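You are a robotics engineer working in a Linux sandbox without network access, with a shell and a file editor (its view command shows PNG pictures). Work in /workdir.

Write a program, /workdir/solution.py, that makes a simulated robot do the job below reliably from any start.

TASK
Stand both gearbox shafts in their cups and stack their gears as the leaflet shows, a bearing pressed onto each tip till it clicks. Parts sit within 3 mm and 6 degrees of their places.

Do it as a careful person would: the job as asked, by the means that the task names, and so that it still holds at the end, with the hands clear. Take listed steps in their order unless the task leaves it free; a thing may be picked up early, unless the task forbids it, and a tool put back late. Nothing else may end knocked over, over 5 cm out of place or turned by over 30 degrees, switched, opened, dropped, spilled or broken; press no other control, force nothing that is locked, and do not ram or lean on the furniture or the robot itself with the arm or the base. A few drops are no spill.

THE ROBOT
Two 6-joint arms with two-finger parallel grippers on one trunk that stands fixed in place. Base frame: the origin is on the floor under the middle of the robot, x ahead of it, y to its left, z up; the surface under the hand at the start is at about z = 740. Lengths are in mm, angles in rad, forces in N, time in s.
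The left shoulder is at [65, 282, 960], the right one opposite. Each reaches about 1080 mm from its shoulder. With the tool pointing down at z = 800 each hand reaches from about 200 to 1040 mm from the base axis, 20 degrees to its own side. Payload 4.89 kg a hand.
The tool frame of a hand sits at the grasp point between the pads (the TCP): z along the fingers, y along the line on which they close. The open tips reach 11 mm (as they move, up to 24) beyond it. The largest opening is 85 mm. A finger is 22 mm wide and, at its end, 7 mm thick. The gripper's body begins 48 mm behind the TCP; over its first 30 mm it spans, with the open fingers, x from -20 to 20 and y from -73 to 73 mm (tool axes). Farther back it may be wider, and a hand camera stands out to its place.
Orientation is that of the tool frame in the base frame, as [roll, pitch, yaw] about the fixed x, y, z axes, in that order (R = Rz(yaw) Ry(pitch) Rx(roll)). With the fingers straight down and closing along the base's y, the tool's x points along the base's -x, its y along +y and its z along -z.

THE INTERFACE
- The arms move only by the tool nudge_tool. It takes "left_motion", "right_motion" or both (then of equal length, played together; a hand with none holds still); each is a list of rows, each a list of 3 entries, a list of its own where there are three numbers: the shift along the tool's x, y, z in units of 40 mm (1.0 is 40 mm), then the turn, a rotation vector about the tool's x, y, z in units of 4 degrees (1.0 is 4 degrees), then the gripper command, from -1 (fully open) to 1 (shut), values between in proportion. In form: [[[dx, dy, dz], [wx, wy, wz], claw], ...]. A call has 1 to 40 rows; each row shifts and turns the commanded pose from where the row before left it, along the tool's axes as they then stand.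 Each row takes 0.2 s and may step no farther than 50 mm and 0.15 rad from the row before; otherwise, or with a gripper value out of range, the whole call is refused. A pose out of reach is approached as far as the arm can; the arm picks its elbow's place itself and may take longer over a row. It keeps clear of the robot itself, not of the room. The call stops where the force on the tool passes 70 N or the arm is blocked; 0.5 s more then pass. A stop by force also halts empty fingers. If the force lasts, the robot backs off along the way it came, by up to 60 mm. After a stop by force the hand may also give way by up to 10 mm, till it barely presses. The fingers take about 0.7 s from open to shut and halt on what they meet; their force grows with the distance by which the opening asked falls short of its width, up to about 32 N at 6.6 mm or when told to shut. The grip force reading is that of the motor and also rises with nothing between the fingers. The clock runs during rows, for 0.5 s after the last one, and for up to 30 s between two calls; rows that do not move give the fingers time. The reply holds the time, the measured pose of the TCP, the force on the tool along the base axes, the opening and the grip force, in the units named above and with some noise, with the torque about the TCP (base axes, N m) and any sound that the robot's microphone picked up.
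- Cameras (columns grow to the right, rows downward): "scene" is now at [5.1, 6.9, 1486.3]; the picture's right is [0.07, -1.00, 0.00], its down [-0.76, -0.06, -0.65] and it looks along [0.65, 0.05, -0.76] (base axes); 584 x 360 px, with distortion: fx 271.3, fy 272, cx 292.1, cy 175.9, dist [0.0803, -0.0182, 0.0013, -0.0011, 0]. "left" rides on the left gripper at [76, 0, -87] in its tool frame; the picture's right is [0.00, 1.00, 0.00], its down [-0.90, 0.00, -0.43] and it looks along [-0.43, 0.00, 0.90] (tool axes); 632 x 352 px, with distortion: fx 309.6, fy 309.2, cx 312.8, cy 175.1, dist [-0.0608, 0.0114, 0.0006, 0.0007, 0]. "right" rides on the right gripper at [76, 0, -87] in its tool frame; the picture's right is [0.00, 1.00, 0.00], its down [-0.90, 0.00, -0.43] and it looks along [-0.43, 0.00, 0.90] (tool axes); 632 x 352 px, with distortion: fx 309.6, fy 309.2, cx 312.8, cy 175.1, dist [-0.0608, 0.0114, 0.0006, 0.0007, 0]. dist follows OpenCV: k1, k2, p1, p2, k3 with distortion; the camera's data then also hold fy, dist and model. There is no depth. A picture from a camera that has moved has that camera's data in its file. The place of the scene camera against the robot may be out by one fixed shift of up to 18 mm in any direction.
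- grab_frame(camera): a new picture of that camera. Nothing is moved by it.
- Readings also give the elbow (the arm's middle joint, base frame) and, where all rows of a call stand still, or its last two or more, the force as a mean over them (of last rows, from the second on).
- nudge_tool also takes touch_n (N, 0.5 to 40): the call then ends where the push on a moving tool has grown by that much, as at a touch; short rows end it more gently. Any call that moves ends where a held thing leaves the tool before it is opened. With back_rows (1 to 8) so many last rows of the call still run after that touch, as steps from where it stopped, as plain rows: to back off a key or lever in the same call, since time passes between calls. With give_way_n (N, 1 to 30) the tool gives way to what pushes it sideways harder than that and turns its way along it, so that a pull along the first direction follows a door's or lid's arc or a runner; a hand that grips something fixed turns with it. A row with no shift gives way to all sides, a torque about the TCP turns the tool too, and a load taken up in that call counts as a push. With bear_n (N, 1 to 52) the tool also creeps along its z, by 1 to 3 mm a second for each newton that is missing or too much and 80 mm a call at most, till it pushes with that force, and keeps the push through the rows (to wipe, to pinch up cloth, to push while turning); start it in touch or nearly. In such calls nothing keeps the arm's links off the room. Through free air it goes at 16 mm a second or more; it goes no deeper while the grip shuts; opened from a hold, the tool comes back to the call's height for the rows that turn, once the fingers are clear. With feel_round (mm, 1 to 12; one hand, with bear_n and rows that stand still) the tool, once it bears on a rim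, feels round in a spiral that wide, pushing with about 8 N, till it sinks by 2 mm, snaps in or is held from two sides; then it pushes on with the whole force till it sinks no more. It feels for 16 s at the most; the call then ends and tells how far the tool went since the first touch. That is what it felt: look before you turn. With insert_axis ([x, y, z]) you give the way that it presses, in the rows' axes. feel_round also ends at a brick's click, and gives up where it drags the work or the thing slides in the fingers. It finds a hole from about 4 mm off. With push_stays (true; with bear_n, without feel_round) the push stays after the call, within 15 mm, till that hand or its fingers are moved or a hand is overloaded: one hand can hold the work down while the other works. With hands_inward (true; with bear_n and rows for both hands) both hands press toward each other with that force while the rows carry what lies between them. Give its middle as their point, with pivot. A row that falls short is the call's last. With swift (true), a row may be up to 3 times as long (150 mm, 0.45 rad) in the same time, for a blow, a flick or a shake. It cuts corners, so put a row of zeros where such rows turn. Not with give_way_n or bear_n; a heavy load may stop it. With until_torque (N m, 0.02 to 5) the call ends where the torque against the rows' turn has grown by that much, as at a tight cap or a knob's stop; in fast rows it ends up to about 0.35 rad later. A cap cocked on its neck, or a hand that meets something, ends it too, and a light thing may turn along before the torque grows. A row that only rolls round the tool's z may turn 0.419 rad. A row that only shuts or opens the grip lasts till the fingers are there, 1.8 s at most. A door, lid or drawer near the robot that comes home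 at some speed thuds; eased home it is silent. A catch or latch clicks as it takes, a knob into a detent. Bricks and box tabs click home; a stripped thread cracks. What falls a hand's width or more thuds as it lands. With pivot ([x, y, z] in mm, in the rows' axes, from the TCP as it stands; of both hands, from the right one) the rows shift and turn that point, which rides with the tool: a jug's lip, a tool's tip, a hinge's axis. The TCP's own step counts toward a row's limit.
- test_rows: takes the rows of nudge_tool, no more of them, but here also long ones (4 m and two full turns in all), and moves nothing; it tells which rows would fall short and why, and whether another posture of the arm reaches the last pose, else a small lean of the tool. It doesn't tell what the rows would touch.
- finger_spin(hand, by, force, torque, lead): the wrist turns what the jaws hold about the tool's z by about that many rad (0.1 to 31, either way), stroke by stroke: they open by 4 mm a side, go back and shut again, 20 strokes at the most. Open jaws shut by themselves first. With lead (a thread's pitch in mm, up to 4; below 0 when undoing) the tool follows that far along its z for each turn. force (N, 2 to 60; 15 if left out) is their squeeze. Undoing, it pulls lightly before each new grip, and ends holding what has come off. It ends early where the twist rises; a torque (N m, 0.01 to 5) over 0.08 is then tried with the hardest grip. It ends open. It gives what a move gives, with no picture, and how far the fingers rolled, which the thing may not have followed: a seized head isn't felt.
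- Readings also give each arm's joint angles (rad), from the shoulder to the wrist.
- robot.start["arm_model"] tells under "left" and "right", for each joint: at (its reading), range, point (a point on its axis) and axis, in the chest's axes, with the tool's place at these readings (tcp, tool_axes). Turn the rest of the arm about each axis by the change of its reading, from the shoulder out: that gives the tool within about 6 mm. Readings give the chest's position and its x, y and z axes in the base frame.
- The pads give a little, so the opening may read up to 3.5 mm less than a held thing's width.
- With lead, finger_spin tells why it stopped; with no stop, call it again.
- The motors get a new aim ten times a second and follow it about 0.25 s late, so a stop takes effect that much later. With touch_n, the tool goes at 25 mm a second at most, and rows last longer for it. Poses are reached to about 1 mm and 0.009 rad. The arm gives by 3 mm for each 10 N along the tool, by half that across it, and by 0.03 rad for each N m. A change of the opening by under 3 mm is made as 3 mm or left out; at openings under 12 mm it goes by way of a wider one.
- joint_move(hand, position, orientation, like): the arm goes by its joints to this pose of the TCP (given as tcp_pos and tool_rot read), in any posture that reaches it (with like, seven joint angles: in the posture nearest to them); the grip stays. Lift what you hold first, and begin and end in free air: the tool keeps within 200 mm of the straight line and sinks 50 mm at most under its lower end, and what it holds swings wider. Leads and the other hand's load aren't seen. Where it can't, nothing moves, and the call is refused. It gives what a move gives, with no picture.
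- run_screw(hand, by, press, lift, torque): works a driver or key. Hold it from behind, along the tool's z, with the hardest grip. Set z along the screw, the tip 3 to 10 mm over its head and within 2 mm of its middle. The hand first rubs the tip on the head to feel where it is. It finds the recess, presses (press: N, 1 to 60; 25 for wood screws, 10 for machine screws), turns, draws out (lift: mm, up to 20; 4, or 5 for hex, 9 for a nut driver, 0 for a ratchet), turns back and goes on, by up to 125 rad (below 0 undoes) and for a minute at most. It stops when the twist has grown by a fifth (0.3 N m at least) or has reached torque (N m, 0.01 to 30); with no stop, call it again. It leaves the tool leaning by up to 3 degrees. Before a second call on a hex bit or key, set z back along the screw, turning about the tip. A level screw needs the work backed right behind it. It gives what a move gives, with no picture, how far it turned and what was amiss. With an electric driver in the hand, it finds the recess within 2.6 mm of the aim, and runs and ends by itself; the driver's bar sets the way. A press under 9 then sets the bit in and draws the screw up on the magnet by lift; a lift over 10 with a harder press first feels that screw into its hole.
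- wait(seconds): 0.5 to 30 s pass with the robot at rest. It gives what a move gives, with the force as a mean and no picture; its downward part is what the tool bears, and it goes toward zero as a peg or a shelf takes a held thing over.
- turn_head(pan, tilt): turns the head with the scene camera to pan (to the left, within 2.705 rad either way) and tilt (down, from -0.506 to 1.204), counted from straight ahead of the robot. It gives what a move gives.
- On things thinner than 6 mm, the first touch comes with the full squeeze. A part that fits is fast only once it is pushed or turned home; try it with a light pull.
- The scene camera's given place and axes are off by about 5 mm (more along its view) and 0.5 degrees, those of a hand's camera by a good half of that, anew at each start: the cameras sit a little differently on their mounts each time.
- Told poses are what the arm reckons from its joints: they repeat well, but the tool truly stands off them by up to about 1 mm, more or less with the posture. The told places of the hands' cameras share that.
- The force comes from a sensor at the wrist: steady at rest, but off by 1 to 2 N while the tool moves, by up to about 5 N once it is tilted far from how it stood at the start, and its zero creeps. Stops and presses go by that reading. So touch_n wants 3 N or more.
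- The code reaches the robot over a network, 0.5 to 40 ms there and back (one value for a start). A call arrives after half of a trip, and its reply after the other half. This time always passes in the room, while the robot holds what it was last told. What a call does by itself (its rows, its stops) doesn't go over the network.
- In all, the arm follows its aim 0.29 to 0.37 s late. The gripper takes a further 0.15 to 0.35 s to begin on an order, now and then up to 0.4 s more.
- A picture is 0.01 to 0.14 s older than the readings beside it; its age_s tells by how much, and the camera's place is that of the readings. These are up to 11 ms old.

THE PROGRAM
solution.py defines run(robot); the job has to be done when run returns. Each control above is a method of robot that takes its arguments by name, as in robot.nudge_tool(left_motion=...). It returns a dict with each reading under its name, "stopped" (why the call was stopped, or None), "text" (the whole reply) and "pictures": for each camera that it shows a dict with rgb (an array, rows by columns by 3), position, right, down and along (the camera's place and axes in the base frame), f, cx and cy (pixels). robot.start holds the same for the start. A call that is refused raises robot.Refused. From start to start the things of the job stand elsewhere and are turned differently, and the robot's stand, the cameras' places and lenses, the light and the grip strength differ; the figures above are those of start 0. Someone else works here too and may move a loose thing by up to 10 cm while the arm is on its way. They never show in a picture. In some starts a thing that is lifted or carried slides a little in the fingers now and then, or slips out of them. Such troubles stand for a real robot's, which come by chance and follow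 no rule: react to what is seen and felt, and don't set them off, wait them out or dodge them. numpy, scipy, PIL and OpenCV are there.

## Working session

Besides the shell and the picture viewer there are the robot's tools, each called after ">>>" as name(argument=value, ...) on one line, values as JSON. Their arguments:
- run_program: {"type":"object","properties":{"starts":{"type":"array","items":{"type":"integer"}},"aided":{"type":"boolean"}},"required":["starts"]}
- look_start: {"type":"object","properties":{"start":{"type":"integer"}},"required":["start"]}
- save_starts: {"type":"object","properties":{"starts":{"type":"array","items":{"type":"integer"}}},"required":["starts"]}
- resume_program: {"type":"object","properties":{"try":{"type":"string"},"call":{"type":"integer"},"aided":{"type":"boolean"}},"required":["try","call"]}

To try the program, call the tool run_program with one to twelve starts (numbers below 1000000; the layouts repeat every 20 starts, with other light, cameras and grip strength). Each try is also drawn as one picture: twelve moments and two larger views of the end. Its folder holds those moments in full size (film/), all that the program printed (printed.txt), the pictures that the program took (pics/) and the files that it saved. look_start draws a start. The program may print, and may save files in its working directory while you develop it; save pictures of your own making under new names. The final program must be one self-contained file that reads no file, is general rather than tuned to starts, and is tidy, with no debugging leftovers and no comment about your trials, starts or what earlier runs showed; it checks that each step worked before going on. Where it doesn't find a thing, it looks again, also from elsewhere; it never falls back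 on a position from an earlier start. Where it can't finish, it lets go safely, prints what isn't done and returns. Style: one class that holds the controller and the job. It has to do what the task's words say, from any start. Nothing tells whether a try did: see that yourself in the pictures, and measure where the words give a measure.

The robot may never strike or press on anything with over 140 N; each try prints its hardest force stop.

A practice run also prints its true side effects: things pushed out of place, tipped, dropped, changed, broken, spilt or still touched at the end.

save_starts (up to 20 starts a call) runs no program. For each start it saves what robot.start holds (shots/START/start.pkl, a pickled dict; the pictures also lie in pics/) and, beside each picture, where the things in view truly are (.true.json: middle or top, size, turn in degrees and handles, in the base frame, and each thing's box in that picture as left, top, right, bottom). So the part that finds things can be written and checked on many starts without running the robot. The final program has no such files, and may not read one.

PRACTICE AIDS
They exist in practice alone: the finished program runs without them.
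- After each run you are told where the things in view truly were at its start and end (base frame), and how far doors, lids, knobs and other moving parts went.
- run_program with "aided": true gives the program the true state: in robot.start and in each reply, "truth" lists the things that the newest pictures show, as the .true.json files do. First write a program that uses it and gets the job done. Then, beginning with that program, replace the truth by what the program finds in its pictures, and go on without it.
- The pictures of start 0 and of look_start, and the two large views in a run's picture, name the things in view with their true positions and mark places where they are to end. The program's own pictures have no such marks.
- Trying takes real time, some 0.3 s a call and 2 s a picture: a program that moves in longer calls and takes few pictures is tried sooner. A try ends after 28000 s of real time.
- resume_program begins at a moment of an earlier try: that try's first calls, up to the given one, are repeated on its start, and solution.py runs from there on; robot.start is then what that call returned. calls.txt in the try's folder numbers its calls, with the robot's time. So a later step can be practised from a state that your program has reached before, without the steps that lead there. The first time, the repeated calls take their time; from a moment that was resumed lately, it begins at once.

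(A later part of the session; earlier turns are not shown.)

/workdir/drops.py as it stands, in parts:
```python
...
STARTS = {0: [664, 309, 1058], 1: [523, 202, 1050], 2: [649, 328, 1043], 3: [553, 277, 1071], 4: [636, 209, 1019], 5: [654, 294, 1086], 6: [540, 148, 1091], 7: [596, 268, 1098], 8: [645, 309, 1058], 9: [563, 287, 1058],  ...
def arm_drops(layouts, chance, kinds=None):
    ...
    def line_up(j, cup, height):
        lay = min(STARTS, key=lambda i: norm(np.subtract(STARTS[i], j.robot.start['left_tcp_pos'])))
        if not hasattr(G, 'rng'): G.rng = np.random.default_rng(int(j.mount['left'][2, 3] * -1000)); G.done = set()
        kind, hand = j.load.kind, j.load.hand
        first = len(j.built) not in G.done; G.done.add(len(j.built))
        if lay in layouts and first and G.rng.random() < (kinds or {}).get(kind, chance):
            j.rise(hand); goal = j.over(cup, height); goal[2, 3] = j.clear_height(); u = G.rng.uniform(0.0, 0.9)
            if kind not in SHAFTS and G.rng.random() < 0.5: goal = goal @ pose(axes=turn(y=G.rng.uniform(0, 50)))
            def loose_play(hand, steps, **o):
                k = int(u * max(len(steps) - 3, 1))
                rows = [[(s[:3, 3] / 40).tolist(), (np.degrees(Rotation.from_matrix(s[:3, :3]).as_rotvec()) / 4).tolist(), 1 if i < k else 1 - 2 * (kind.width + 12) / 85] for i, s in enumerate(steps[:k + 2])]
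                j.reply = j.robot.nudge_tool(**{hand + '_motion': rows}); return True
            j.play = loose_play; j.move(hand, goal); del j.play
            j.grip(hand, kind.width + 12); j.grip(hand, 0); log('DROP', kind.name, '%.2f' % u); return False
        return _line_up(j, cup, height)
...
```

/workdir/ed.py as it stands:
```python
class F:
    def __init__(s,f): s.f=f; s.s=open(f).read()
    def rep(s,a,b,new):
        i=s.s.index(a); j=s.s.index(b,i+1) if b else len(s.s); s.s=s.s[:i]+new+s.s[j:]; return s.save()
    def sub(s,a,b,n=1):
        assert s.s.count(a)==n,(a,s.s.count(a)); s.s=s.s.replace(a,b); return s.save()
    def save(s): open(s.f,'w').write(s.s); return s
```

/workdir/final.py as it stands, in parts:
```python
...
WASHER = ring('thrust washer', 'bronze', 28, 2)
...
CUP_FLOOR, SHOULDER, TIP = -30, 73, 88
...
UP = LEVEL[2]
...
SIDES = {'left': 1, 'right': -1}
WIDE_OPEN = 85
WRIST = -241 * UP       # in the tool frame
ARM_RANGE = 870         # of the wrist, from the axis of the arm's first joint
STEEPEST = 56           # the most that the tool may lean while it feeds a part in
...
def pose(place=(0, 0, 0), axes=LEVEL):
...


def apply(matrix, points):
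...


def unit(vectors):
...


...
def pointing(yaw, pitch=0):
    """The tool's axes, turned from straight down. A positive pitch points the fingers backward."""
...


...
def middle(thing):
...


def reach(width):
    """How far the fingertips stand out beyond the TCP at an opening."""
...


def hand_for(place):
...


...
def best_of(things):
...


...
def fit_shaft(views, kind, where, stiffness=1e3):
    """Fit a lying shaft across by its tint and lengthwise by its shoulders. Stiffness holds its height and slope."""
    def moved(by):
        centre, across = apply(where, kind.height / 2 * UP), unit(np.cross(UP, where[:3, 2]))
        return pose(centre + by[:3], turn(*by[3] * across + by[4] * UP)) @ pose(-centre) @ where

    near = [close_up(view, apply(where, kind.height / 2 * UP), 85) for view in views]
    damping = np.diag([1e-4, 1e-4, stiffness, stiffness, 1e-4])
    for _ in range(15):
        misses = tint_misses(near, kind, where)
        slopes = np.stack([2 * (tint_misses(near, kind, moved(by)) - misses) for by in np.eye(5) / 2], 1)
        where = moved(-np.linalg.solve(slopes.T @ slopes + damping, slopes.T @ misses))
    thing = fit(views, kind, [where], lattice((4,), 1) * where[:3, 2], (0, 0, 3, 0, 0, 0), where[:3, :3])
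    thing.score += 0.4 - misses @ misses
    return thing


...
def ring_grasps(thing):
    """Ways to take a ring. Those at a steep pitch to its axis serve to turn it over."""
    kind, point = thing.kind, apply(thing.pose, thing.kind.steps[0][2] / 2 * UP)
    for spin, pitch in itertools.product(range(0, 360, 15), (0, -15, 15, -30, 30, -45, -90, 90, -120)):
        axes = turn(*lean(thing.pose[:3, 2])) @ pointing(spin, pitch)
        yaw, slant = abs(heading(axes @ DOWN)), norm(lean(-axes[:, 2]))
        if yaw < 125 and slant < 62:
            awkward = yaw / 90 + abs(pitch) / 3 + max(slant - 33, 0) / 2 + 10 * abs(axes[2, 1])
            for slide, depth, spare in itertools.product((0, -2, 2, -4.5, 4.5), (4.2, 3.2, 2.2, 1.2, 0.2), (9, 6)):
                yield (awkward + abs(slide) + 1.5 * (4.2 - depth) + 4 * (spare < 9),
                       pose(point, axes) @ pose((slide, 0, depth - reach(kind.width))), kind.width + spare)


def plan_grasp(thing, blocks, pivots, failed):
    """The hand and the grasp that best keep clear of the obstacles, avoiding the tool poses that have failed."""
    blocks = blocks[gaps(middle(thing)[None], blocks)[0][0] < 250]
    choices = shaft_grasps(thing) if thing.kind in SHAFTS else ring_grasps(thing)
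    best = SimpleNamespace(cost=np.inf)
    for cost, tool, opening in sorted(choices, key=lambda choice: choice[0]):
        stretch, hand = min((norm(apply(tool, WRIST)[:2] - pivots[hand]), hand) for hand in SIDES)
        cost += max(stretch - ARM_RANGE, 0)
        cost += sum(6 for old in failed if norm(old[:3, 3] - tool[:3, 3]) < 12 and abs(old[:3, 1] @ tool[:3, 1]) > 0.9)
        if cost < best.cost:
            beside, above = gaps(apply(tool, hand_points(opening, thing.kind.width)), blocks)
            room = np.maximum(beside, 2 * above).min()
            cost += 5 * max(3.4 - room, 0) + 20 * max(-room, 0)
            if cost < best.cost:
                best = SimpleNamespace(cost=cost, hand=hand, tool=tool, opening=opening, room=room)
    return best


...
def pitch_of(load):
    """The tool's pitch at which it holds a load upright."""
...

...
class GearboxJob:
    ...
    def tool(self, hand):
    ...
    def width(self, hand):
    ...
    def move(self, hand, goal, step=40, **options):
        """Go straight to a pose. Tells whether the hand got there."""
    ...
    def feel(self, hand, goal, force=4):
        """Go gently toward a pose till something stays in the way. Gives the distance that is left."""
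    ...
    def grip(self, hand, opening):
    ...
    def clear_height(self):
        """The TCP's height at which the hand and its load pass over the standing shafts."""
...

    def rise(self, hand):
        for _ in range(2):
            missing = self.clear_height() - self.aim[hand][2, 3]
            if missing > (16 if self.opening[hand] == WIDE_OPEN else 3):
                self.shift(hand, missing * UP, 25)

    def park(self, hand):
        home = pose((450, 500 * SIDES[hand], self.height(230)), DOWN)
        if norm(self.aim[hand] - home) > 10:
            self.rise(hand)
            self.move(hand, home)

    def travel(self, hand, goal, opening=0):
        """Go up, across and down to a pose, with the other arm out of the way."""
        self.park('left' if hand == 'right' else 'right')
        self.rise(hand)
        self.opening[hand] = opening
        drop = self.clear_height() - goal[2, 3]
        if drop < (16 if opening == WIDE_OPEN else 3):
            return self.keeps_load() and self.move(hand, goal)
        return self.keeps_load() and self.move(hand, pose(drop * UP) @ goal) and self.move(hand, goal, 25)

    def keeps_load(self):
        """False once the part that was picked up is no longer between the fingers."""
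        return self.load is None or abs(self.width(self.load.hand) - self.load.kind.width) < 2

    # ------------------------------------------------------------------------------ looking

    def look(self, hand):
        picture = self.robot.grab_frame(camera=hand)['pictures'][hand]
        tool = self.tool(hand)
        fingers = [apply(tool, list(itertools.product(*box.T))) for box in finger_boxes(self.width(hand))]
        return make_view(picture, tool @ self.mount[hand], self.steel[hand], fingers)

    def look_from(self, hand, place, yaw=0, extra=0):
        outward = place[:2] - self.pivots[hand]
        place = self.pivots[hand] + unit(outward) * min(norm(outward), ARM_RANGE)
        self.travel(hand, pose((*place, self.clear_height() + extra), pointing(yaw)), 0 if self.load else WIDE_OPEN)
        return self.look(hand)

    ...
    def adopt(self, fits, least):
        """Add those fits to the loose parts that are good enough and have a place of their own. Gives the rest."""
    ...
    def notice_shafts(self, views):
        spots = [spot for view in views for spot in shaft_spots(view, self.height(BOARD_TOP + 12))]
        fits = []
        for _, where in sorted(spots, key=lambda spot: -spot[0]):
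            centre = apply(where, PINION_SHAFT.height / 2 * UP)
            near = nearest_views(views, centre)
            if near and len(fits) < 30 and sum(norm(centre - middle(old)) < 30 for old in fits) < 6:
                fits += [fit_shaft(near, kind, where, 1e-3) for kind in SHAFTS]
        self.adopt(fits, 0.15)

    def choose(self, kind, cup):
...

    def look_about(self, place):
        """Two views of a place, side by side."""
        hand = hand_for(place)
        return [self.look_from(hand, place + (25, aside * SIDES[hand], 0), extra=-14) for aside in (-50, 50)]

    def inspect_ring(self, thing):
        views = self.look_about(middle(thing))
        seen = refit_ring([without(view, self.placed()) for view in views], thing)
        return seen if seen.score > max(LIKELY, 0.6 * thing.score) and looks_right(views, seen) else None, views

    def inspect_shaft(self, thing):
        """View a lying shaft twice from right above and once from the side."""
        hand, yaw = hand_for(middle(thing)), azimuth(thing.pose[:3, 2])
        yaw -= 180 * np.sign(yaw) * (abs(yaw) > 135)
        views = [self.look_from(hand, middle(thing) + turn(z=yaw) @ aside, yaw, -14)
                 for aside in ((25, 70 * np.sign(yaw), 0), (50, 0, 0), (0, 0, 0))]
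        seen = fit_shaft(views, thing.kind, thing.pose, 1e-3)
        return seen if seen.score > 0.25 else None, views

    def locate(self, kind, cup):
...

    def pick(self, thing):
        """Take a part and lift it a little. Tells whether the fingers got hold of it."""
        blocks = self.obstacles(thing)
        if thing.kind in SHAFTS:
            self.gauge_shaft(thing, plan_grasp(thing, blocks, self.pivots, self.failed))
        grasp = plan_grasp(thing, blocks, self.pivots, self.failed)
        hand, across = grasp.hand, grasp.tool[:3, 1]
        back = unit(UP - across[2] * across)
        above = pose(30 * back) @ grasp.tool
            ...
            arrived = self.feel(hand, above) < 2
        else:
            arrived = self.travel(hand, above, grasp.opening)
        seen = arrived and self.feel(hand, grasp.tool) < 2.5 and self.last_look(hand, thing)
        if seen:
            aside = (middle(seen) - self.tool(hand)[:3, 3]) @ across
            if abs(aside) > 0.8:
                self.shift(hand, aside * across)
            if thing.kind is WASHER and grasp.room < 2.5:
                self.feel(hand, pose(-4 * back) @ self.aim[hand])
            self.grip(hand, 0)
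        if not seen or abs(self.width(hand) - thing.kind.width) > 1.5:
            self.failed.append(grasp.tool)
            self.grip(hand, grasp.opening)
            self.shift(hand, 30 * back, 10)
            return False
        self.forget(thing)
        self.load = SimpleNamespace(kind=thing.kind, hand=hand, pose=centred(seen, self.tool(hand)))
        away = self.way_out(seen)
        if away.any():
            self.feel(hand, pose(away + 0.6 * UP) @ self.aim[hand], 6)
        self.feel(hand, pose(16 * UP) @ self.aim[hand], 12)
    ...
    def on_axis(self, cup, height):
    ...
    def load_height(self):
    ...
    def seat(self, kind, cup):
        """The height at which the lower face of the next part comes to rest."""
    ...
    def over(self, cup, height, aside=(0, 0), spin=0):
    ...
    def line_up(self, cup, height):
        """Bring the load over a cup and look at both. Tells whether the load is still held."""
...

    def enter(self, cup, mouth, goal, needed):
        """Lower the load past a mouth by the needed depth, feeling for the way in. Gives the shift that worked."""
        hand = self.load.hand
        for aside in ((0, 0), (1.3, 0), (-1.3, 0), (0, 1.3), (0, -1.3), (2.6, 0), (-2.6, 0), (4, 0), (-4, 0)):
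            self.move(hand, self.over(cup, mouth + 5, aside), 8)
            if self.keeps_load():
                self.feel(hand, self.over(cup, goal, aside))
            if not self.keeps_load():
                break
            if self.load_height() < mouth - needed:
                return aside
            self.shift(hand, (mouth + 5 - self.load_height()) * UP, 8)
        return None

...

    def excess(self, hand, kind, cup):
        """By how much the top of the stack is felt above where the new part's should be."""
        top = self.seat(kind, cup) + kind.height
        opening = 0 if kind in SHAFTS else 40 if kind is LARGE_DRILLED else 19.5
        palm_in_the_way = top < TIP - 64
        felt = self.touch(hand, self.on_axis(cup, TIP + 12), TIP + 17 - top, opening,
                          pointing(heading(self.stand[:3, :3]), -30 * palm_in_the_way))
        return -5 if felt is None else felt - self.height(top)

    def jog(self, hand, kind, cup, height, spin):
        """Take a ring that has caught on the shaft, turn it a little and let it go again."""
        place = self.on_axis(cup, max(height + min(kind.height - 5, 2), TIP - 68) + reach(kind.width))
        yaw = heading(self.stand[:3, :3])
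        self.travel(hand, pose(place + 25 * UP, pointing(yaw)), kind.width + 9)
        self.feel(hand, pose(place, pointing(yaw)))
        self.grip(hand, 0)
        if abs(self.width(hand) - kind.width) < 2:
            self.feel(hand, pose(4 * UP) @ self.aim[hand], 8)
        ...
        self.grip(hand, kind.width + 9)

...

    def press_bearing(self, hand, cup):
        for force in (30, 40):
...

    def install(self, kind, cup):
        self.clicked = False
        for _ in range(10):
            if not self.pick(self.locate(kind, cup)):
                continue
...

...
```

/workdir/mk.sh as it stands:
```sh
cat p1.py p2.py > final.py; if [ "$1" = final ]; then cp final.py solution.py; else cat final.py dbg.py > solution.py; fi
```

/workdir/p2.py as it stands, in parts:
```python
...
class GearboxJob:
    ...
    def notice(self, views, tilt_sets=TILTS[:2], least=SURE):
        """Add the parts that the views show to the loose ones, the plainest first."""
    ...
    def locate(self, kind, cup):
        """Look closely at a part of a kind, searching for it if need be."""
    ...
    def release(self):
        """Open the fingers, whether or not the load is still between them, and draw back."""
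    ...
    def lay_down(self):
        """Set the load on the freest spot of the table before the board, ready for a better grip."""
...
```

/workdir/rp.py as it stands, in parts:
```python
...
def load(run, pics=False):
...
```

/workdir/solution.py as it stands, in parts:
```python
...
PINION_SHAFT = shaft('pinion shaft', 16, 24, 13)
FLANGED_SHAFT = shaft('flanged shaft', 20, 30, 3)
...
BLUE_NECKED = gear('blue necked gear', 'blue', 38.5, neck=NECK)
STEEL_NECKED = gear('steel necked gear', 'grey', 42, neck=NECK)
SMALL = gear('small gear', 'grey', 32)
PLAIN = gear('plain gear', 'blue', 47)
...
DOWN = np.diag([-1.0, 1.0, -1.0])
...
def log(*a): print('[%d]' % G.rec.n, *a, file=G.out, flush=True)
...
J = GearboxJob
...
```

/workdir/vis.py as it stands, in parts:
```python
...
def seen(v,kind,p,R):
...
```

```bash
cd /workdir; python - <<'EOF'
from ed import F
f=F('p1.py')
f.sub("ARM_RANGE = 870         # of the wrist, from the axis of the arm's first joint","ARM_RANGE = (300, 870)  # of the wrist, from the axis of the arm's first joint")
f.sub("cost += max(stretch - ARM_RANGE, 0)","cost += abs(stretch - np.clip(stretch, *ARM_RANGE))")
f.sub("(4.2, 3.2, 2.2, 1.2, 0.2), (9, 6))","np.arange(4.2, -1, -1), (9, 6))")
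f=F('p2.py')
f.sub("unit(outward) * min(norm(outward), ARM_RANGE)","unit(outward) * np.clip(norm(outward), *ARM_RANGE)")
f.rep("    def travel(","    # ------------------------------------------------------------------------------ looking",'''    def travel(self, hand, goal, opening=WIDE_OPEN):
        """Go up, across and down to a pose, with the other arm out of the way. Empty fingers take the opening."""
        self.park('left' if hand == 'right' else 'right')
        self.rise(hand)
        if not self.load:
            self.opening[hand] = opening
        drop = self.clear_height() - goal[2, 3]
        if drop < self.leeway(hand):
            return self.keeps_load() and self.move(hand, goal)
        return self.keeps_load() and self.move(hand, pose(drop * UP) @ goal) and self.move(hand, goal, 25)

    def holds(self, hand, kind):
        return abs(self.width(hand) - kind.width) < 2 and self.width(hand) > self.opening[hand] + 0.4

    def keeps_load(self):
        """False once the part that was picked up is no longer between the fingers."""
        return self.load is None or self.holds(self.load.hand, self.load.kind)

''')
f.rep("    def rise(","    def park(",'''    def leeway(self, hand):
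        """How far below the clear height the hand may stay. Wide open fingers are shorter."""
        return 16 if self.opening[hand] == WIDE_OPEN else 3

    def rise(self, hand):
        for _ in range(2):
            missing = self.clear_height() - self.aim[hand][2, 3]
            if missing > self.leeway(hand):
                self.shift(hand, missing * UP, 25)

''')
f.sub("pointing(yaw)), 0 if self.load else WIDE_OPEN)","pointing(yaw)))")
f.rep("    def look_about(","    def inspect_ring(",'''    def look_about(self, place):
        """Three views of a place: one from either side and a slanting one."""
        hand = hand_for(place)
        return [self.look_from(hand, place + (x, y * SIDES[hand], 0), extra=-14)
                for x, y in ((40, -60), (-45, 0), (40, 60))]

''')
f.sub("""        seen = fit_shaft(views, thing.kind, thing.pose, 1e-3)
        return seen if seen.score > 0.25 else None, views
""","""        seen = best_of(fit_shaft(views, kind, thing.pose @ pose(along * UP), 1e-3)
                       for kind in SHAFTS for along in (0, -13, 13))
        return seen if seen.kind is thing.kind and seen.score > 0.25 else None, views
""")
f.sub("""        self.adopt(fits, 0.15)
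""","""        self.adopt([best_of(rival for rival in fits if norm(middle(rival) - middle(one)) < 22) for one in fits], 0.15)
""")
f.sub("""            if thing.kind is WASHER and grasp.room < 2.5:
                self.feel(hand, pose(-4 * back) @ self.aim[hand])
            self.grip(hand, 0)
        if not seen or abs(self.width(hand) - thing.kind.width) > 1.5:
            self.failed.append(grasp.tool)
""","""            self.close_on(hand, seen)
        if not seen or abs(self.width(hand) - thing.kind.width) > (3 if self.opening[hand] else 1.5):
            self.failed.append(grasp.tool)
""")
f.sub('''    def pick(self, thing):''','''    def close_on(self, hand, thing):
        """Shut the fingers. A washer flat on the ground is pinched lightly, since a hard squeeze ejects it."""
        bite = reach(thing.kind.width) - apply(inv(self.tool(hand)), middle(thing))[2]
        grounded = thing.kind is WASHER and bite < 2.5 and self.feel(hand, pose(-6 * UP) @ self.aim[hand]) > 1
        self.grip(hand, WASHER.width - 1 if grounded else 0)

    def pick(self, thing):''')
f.rep("    def enter(","    def excess(",'''    def enter(self, cup, mouth, goal, needed, force):
        """Lower the load past a mouth by the needed depth, feeling for the way in. Gives the shift that worked."""
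        hand = self.load.hand
        for aside in ((0, 0), (1.3, 0), (-1.3, 0), (0, 1.3), (0, -1.3), (2.6, 0), (-2.6, 0), (4, 0), (-4, 0)):
            self.move(hand, self.over(cup, mouth + 5, aside), 8)
            if self.keeps_load():
                self.feel(hand, self.over(cup, goal, aside), force)
            if not self.keeps_load():
                break
            if self.load_height() < mouth - needed:
                return aside
            self.shift(hand, (mouth + 5 - self.load_height()) * UP, 8)
        return None

    def pass_shoulder(self, cup, goal, aside):
        """Turn and shift a ring that rests on the ends of the splines till it starts down them."""
        def peck(spin, nudge=(0, 0)):
            if self.keeps_load() and self.load_height() > max(goal + 1, SHOULDER - 4):
                self.shift(self.load.hand, (SHOULDER + 1 - self.load_height()) * UP, 4)
                self.move(self.load.hand, self.over(cup, SHOULDER + 1, np.add(aside, nudge), spin))
                self.feel(self.load.hand, self.over(cup, goal, np.add(aside, nudge), spin))
            return self.load_height(), spin

        _, deepest = min([(self.load_height(), 0)] + [peck(spin) for spin in (20, -20) if self.load.kind.keyed])
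        for shift in ((1, 0), (-1, 0), (0, 1), (0, -1)):
            peck(deepest, shift)

    def deliver(self, cup):
        """Lower a shaft into its cup, or feed a ring down as far as the palm allows. Tells whether it went in."""
        kind = self.load.kind
        if abs(pitch_of(self.load)) > STEEPEST or not self.line_up(cup, 10 if kind in SHAFTS else TIP + 13):
            return False
        if kind in SHAFTS:
            return bool(self.enter(cup, 0, CUP_FLOOR + 1, needed=10, force=7))
        goal = max(self.seat(kind, cup) + 1, TIP - 44 - self.load.pose[2, 3])
        aside = self.enter(cup, TIP, goal, needed=6, force=4)
        if aside:
            self.pass_shoulder(cup, goal, aside)
        return bool(aside)

''')
f.rep("    def jog(","    def press_bearing(",'''    def jog(self, hand, kind, cup, height, yaw, spin):
        """Take a ring that has caught on the shaft, turn it a little, lower it and let it go again."""
        place = self.on_axis(cup, max(height + min(kind.height - 5, 2), TIP - 68) + reach(kind.width))
        self.travel(hand, pose(place + 25 * UP, pointing(yaw)), kind.width + 9)
        self.feel(hand, pose(place, pointing(yaw)))
        self.grip(hand, 0)
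        if self.holds(hand, kind):
            self.feel(hand, pose(4 * UP) @ self.aim[hand], 8)
            self.move(hand, pose(self.aim[hand][:3, 3], pointing(yaw + spin)))
            self.feel(hand, pose(-8 * UP) @ self.aim[hand])
        self.grip(hand, kind.width + 9)

    def settled(self, hand, kind, cup):
        """Feel whether the part is in its place, and help it down if it has caught on the way."""
        for yaw, spin in ((0, 22), (-60, 22), (60, -15), (-30, 30), (30, -22), (-75, 12), (75, -30), (0, 15)):
            excess = self.excess(hand, kind, cup)
            if excess < 1.7 or kind in SHAFTS:
                return abs(excess) < min(kind.height - 0.6, 3)
            self.jog(hand, kind, cup, self.seat(kind, cup) + excess, yaw, spin)
        raise RuntimeError('the %s does not go down to its place' % kind.name)

''')
f.sub("for _ in range(10):\n            if not self.pick","for _ in range(15):\n            if not self.pick")
EOF
sh mk.sh; python -m pyflakes final.py 2>/dev/null; python -c "import final"; grep -n "def pick" -A34 p2.py
```

```text
369:    def pick(self, thing):
370-        """Take a part and lift it a little. Tells whether the fingers got hold of it."""
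371-        blocks = self.obstacles(thing)
372-        if thing.kind in SHAFTS:
373-            self.gauge_shaft(thing, plan_grasp(thing, blocks, self.pivots, self.failed))
374-        grasp = plan_grasp(thing, blocks, self.pivots, self.failed)
375-        hand, across = grasp.hand, grasp.tool[:3, 1]
376-        back = unit(UP - across[2] * across)
377-        above = pose(30 * back) @ grasp.tool
378-        if grasp.room < 0 and self.travel(hand, pose(120 * UP) @ above, grasp.opening):
379-            arrived = self.feel(hand, above) < 2
380-        else:
381-            arrived = self.travel(hand, above, grasp.opening)
382-        seen = arrived and self.feel(hand, grasp.tool) < 2.5 and self.last_look(hand, thing)
383-        if seen:
384-            aside = (middle(seen) - self.tool(hand)[:3, 3]) @ across
385-            if abs(aside) > 0.8:
386-                self.shift(hand, aside * across)
387-            self.close_on(hand, seen)
388-        if not seen or abs(self.width(hand) - thing.kind.width) > (3 if self.opening[hand] else 1.5):
389-            self.failed.append(grasp.tool)
390-            self.grip(hand, grasp.opening)
391-            self.shift(hand, 30 * back, 10)
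392-            return False
393-        self.forget(thing)
394-        self.load = SimpleNamespace(kind=thing.kind, hand=hand, pose=centred(seen, self.tool(hand)))
395-        away = self.way_out(seen)
396-        if away.any():
397-            self.feel(hand, pose(away + 0.6 * UP) @ self.aim[hand], 6)
398-        self.feel(hand, pose(16 * UP) @ self.aim[hand], 12)
399-        return True
400-
401-    def way_out(self, thing):
402-        """The level shift that takes a part out from under the washers which overhang it."""
403-        shift = np.zeros(3)
```

```bash
cd /workdir; python - <<'EOF'
from ed import F
f=F('p2.py')
f.sub("if not seen or abs(self.width(hand) - thing.kind.width) > (3 if self.opening[hand] else 1.5):","if not (seen and self.holds(hand, thing.kind)):")
EOF
cat >> drops.py <<'EOF'

def layout_of(j): return min(STARTS, key=lambda i: norm(np.subtract(STARTS[i], j.robot.start['left_tcp_pos'])))
def arm_flips(plan):
    _inst = J.install
    def install(j, kind, cup):
        if kind in plan.get(layout_of(j), ()):
            thing = j.locate(kind, cup); h = hand_for(middle(thing)); w = kind.width
            if j.pick(thing):
                j.lay_down(); p = apply(j.tool(h) @ j.load.pose, 6 * UP); j.release()
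                g = pose(p + 2 * UP, pointing(0, 45)) @ pose((4, 0, 4 - reach(w)))
                j.travel(h, pose(25 * UP) @ g, w + 9); j.feel(h, g); j.grip(h, 0); j.shift(h, 125 * UP, 20)
                j.move(h, pose(p + (0, 0, 135), pointing(0, 0)))
                j.move(h, pose((p[0] - 10, 0, p[2] + 135), pointing(-70 * SIDES[h], -80))); j.grip(h, w + 15)
                j.move(h, pose((p[0], 0, p[2] + 200), DOWN)); log('FLIP', kind.name)
                j.notice(j.look_about(np.array((p[0], 0, p[2]))))
        _inst(j, kind, cup)
    J.install = install
EOF
sh mk.sh; cat drops.py >> solution.py; cat >> solution.py <<'EOF'
arm_drops((9, 18, 14, 17), 0.3, {PINION_SHAFT: .6, FLANGED_SHAFT: .6, WASHER: .45})
arm_flips({0: (BLUE_NECKED, SMALL), 1: (STEEL_NECKED, PLAIN), 10: (BLUE_NECKED, STEEL_NECKED)})
EOF
python -c "import solution"
```

```text
(no output)
```

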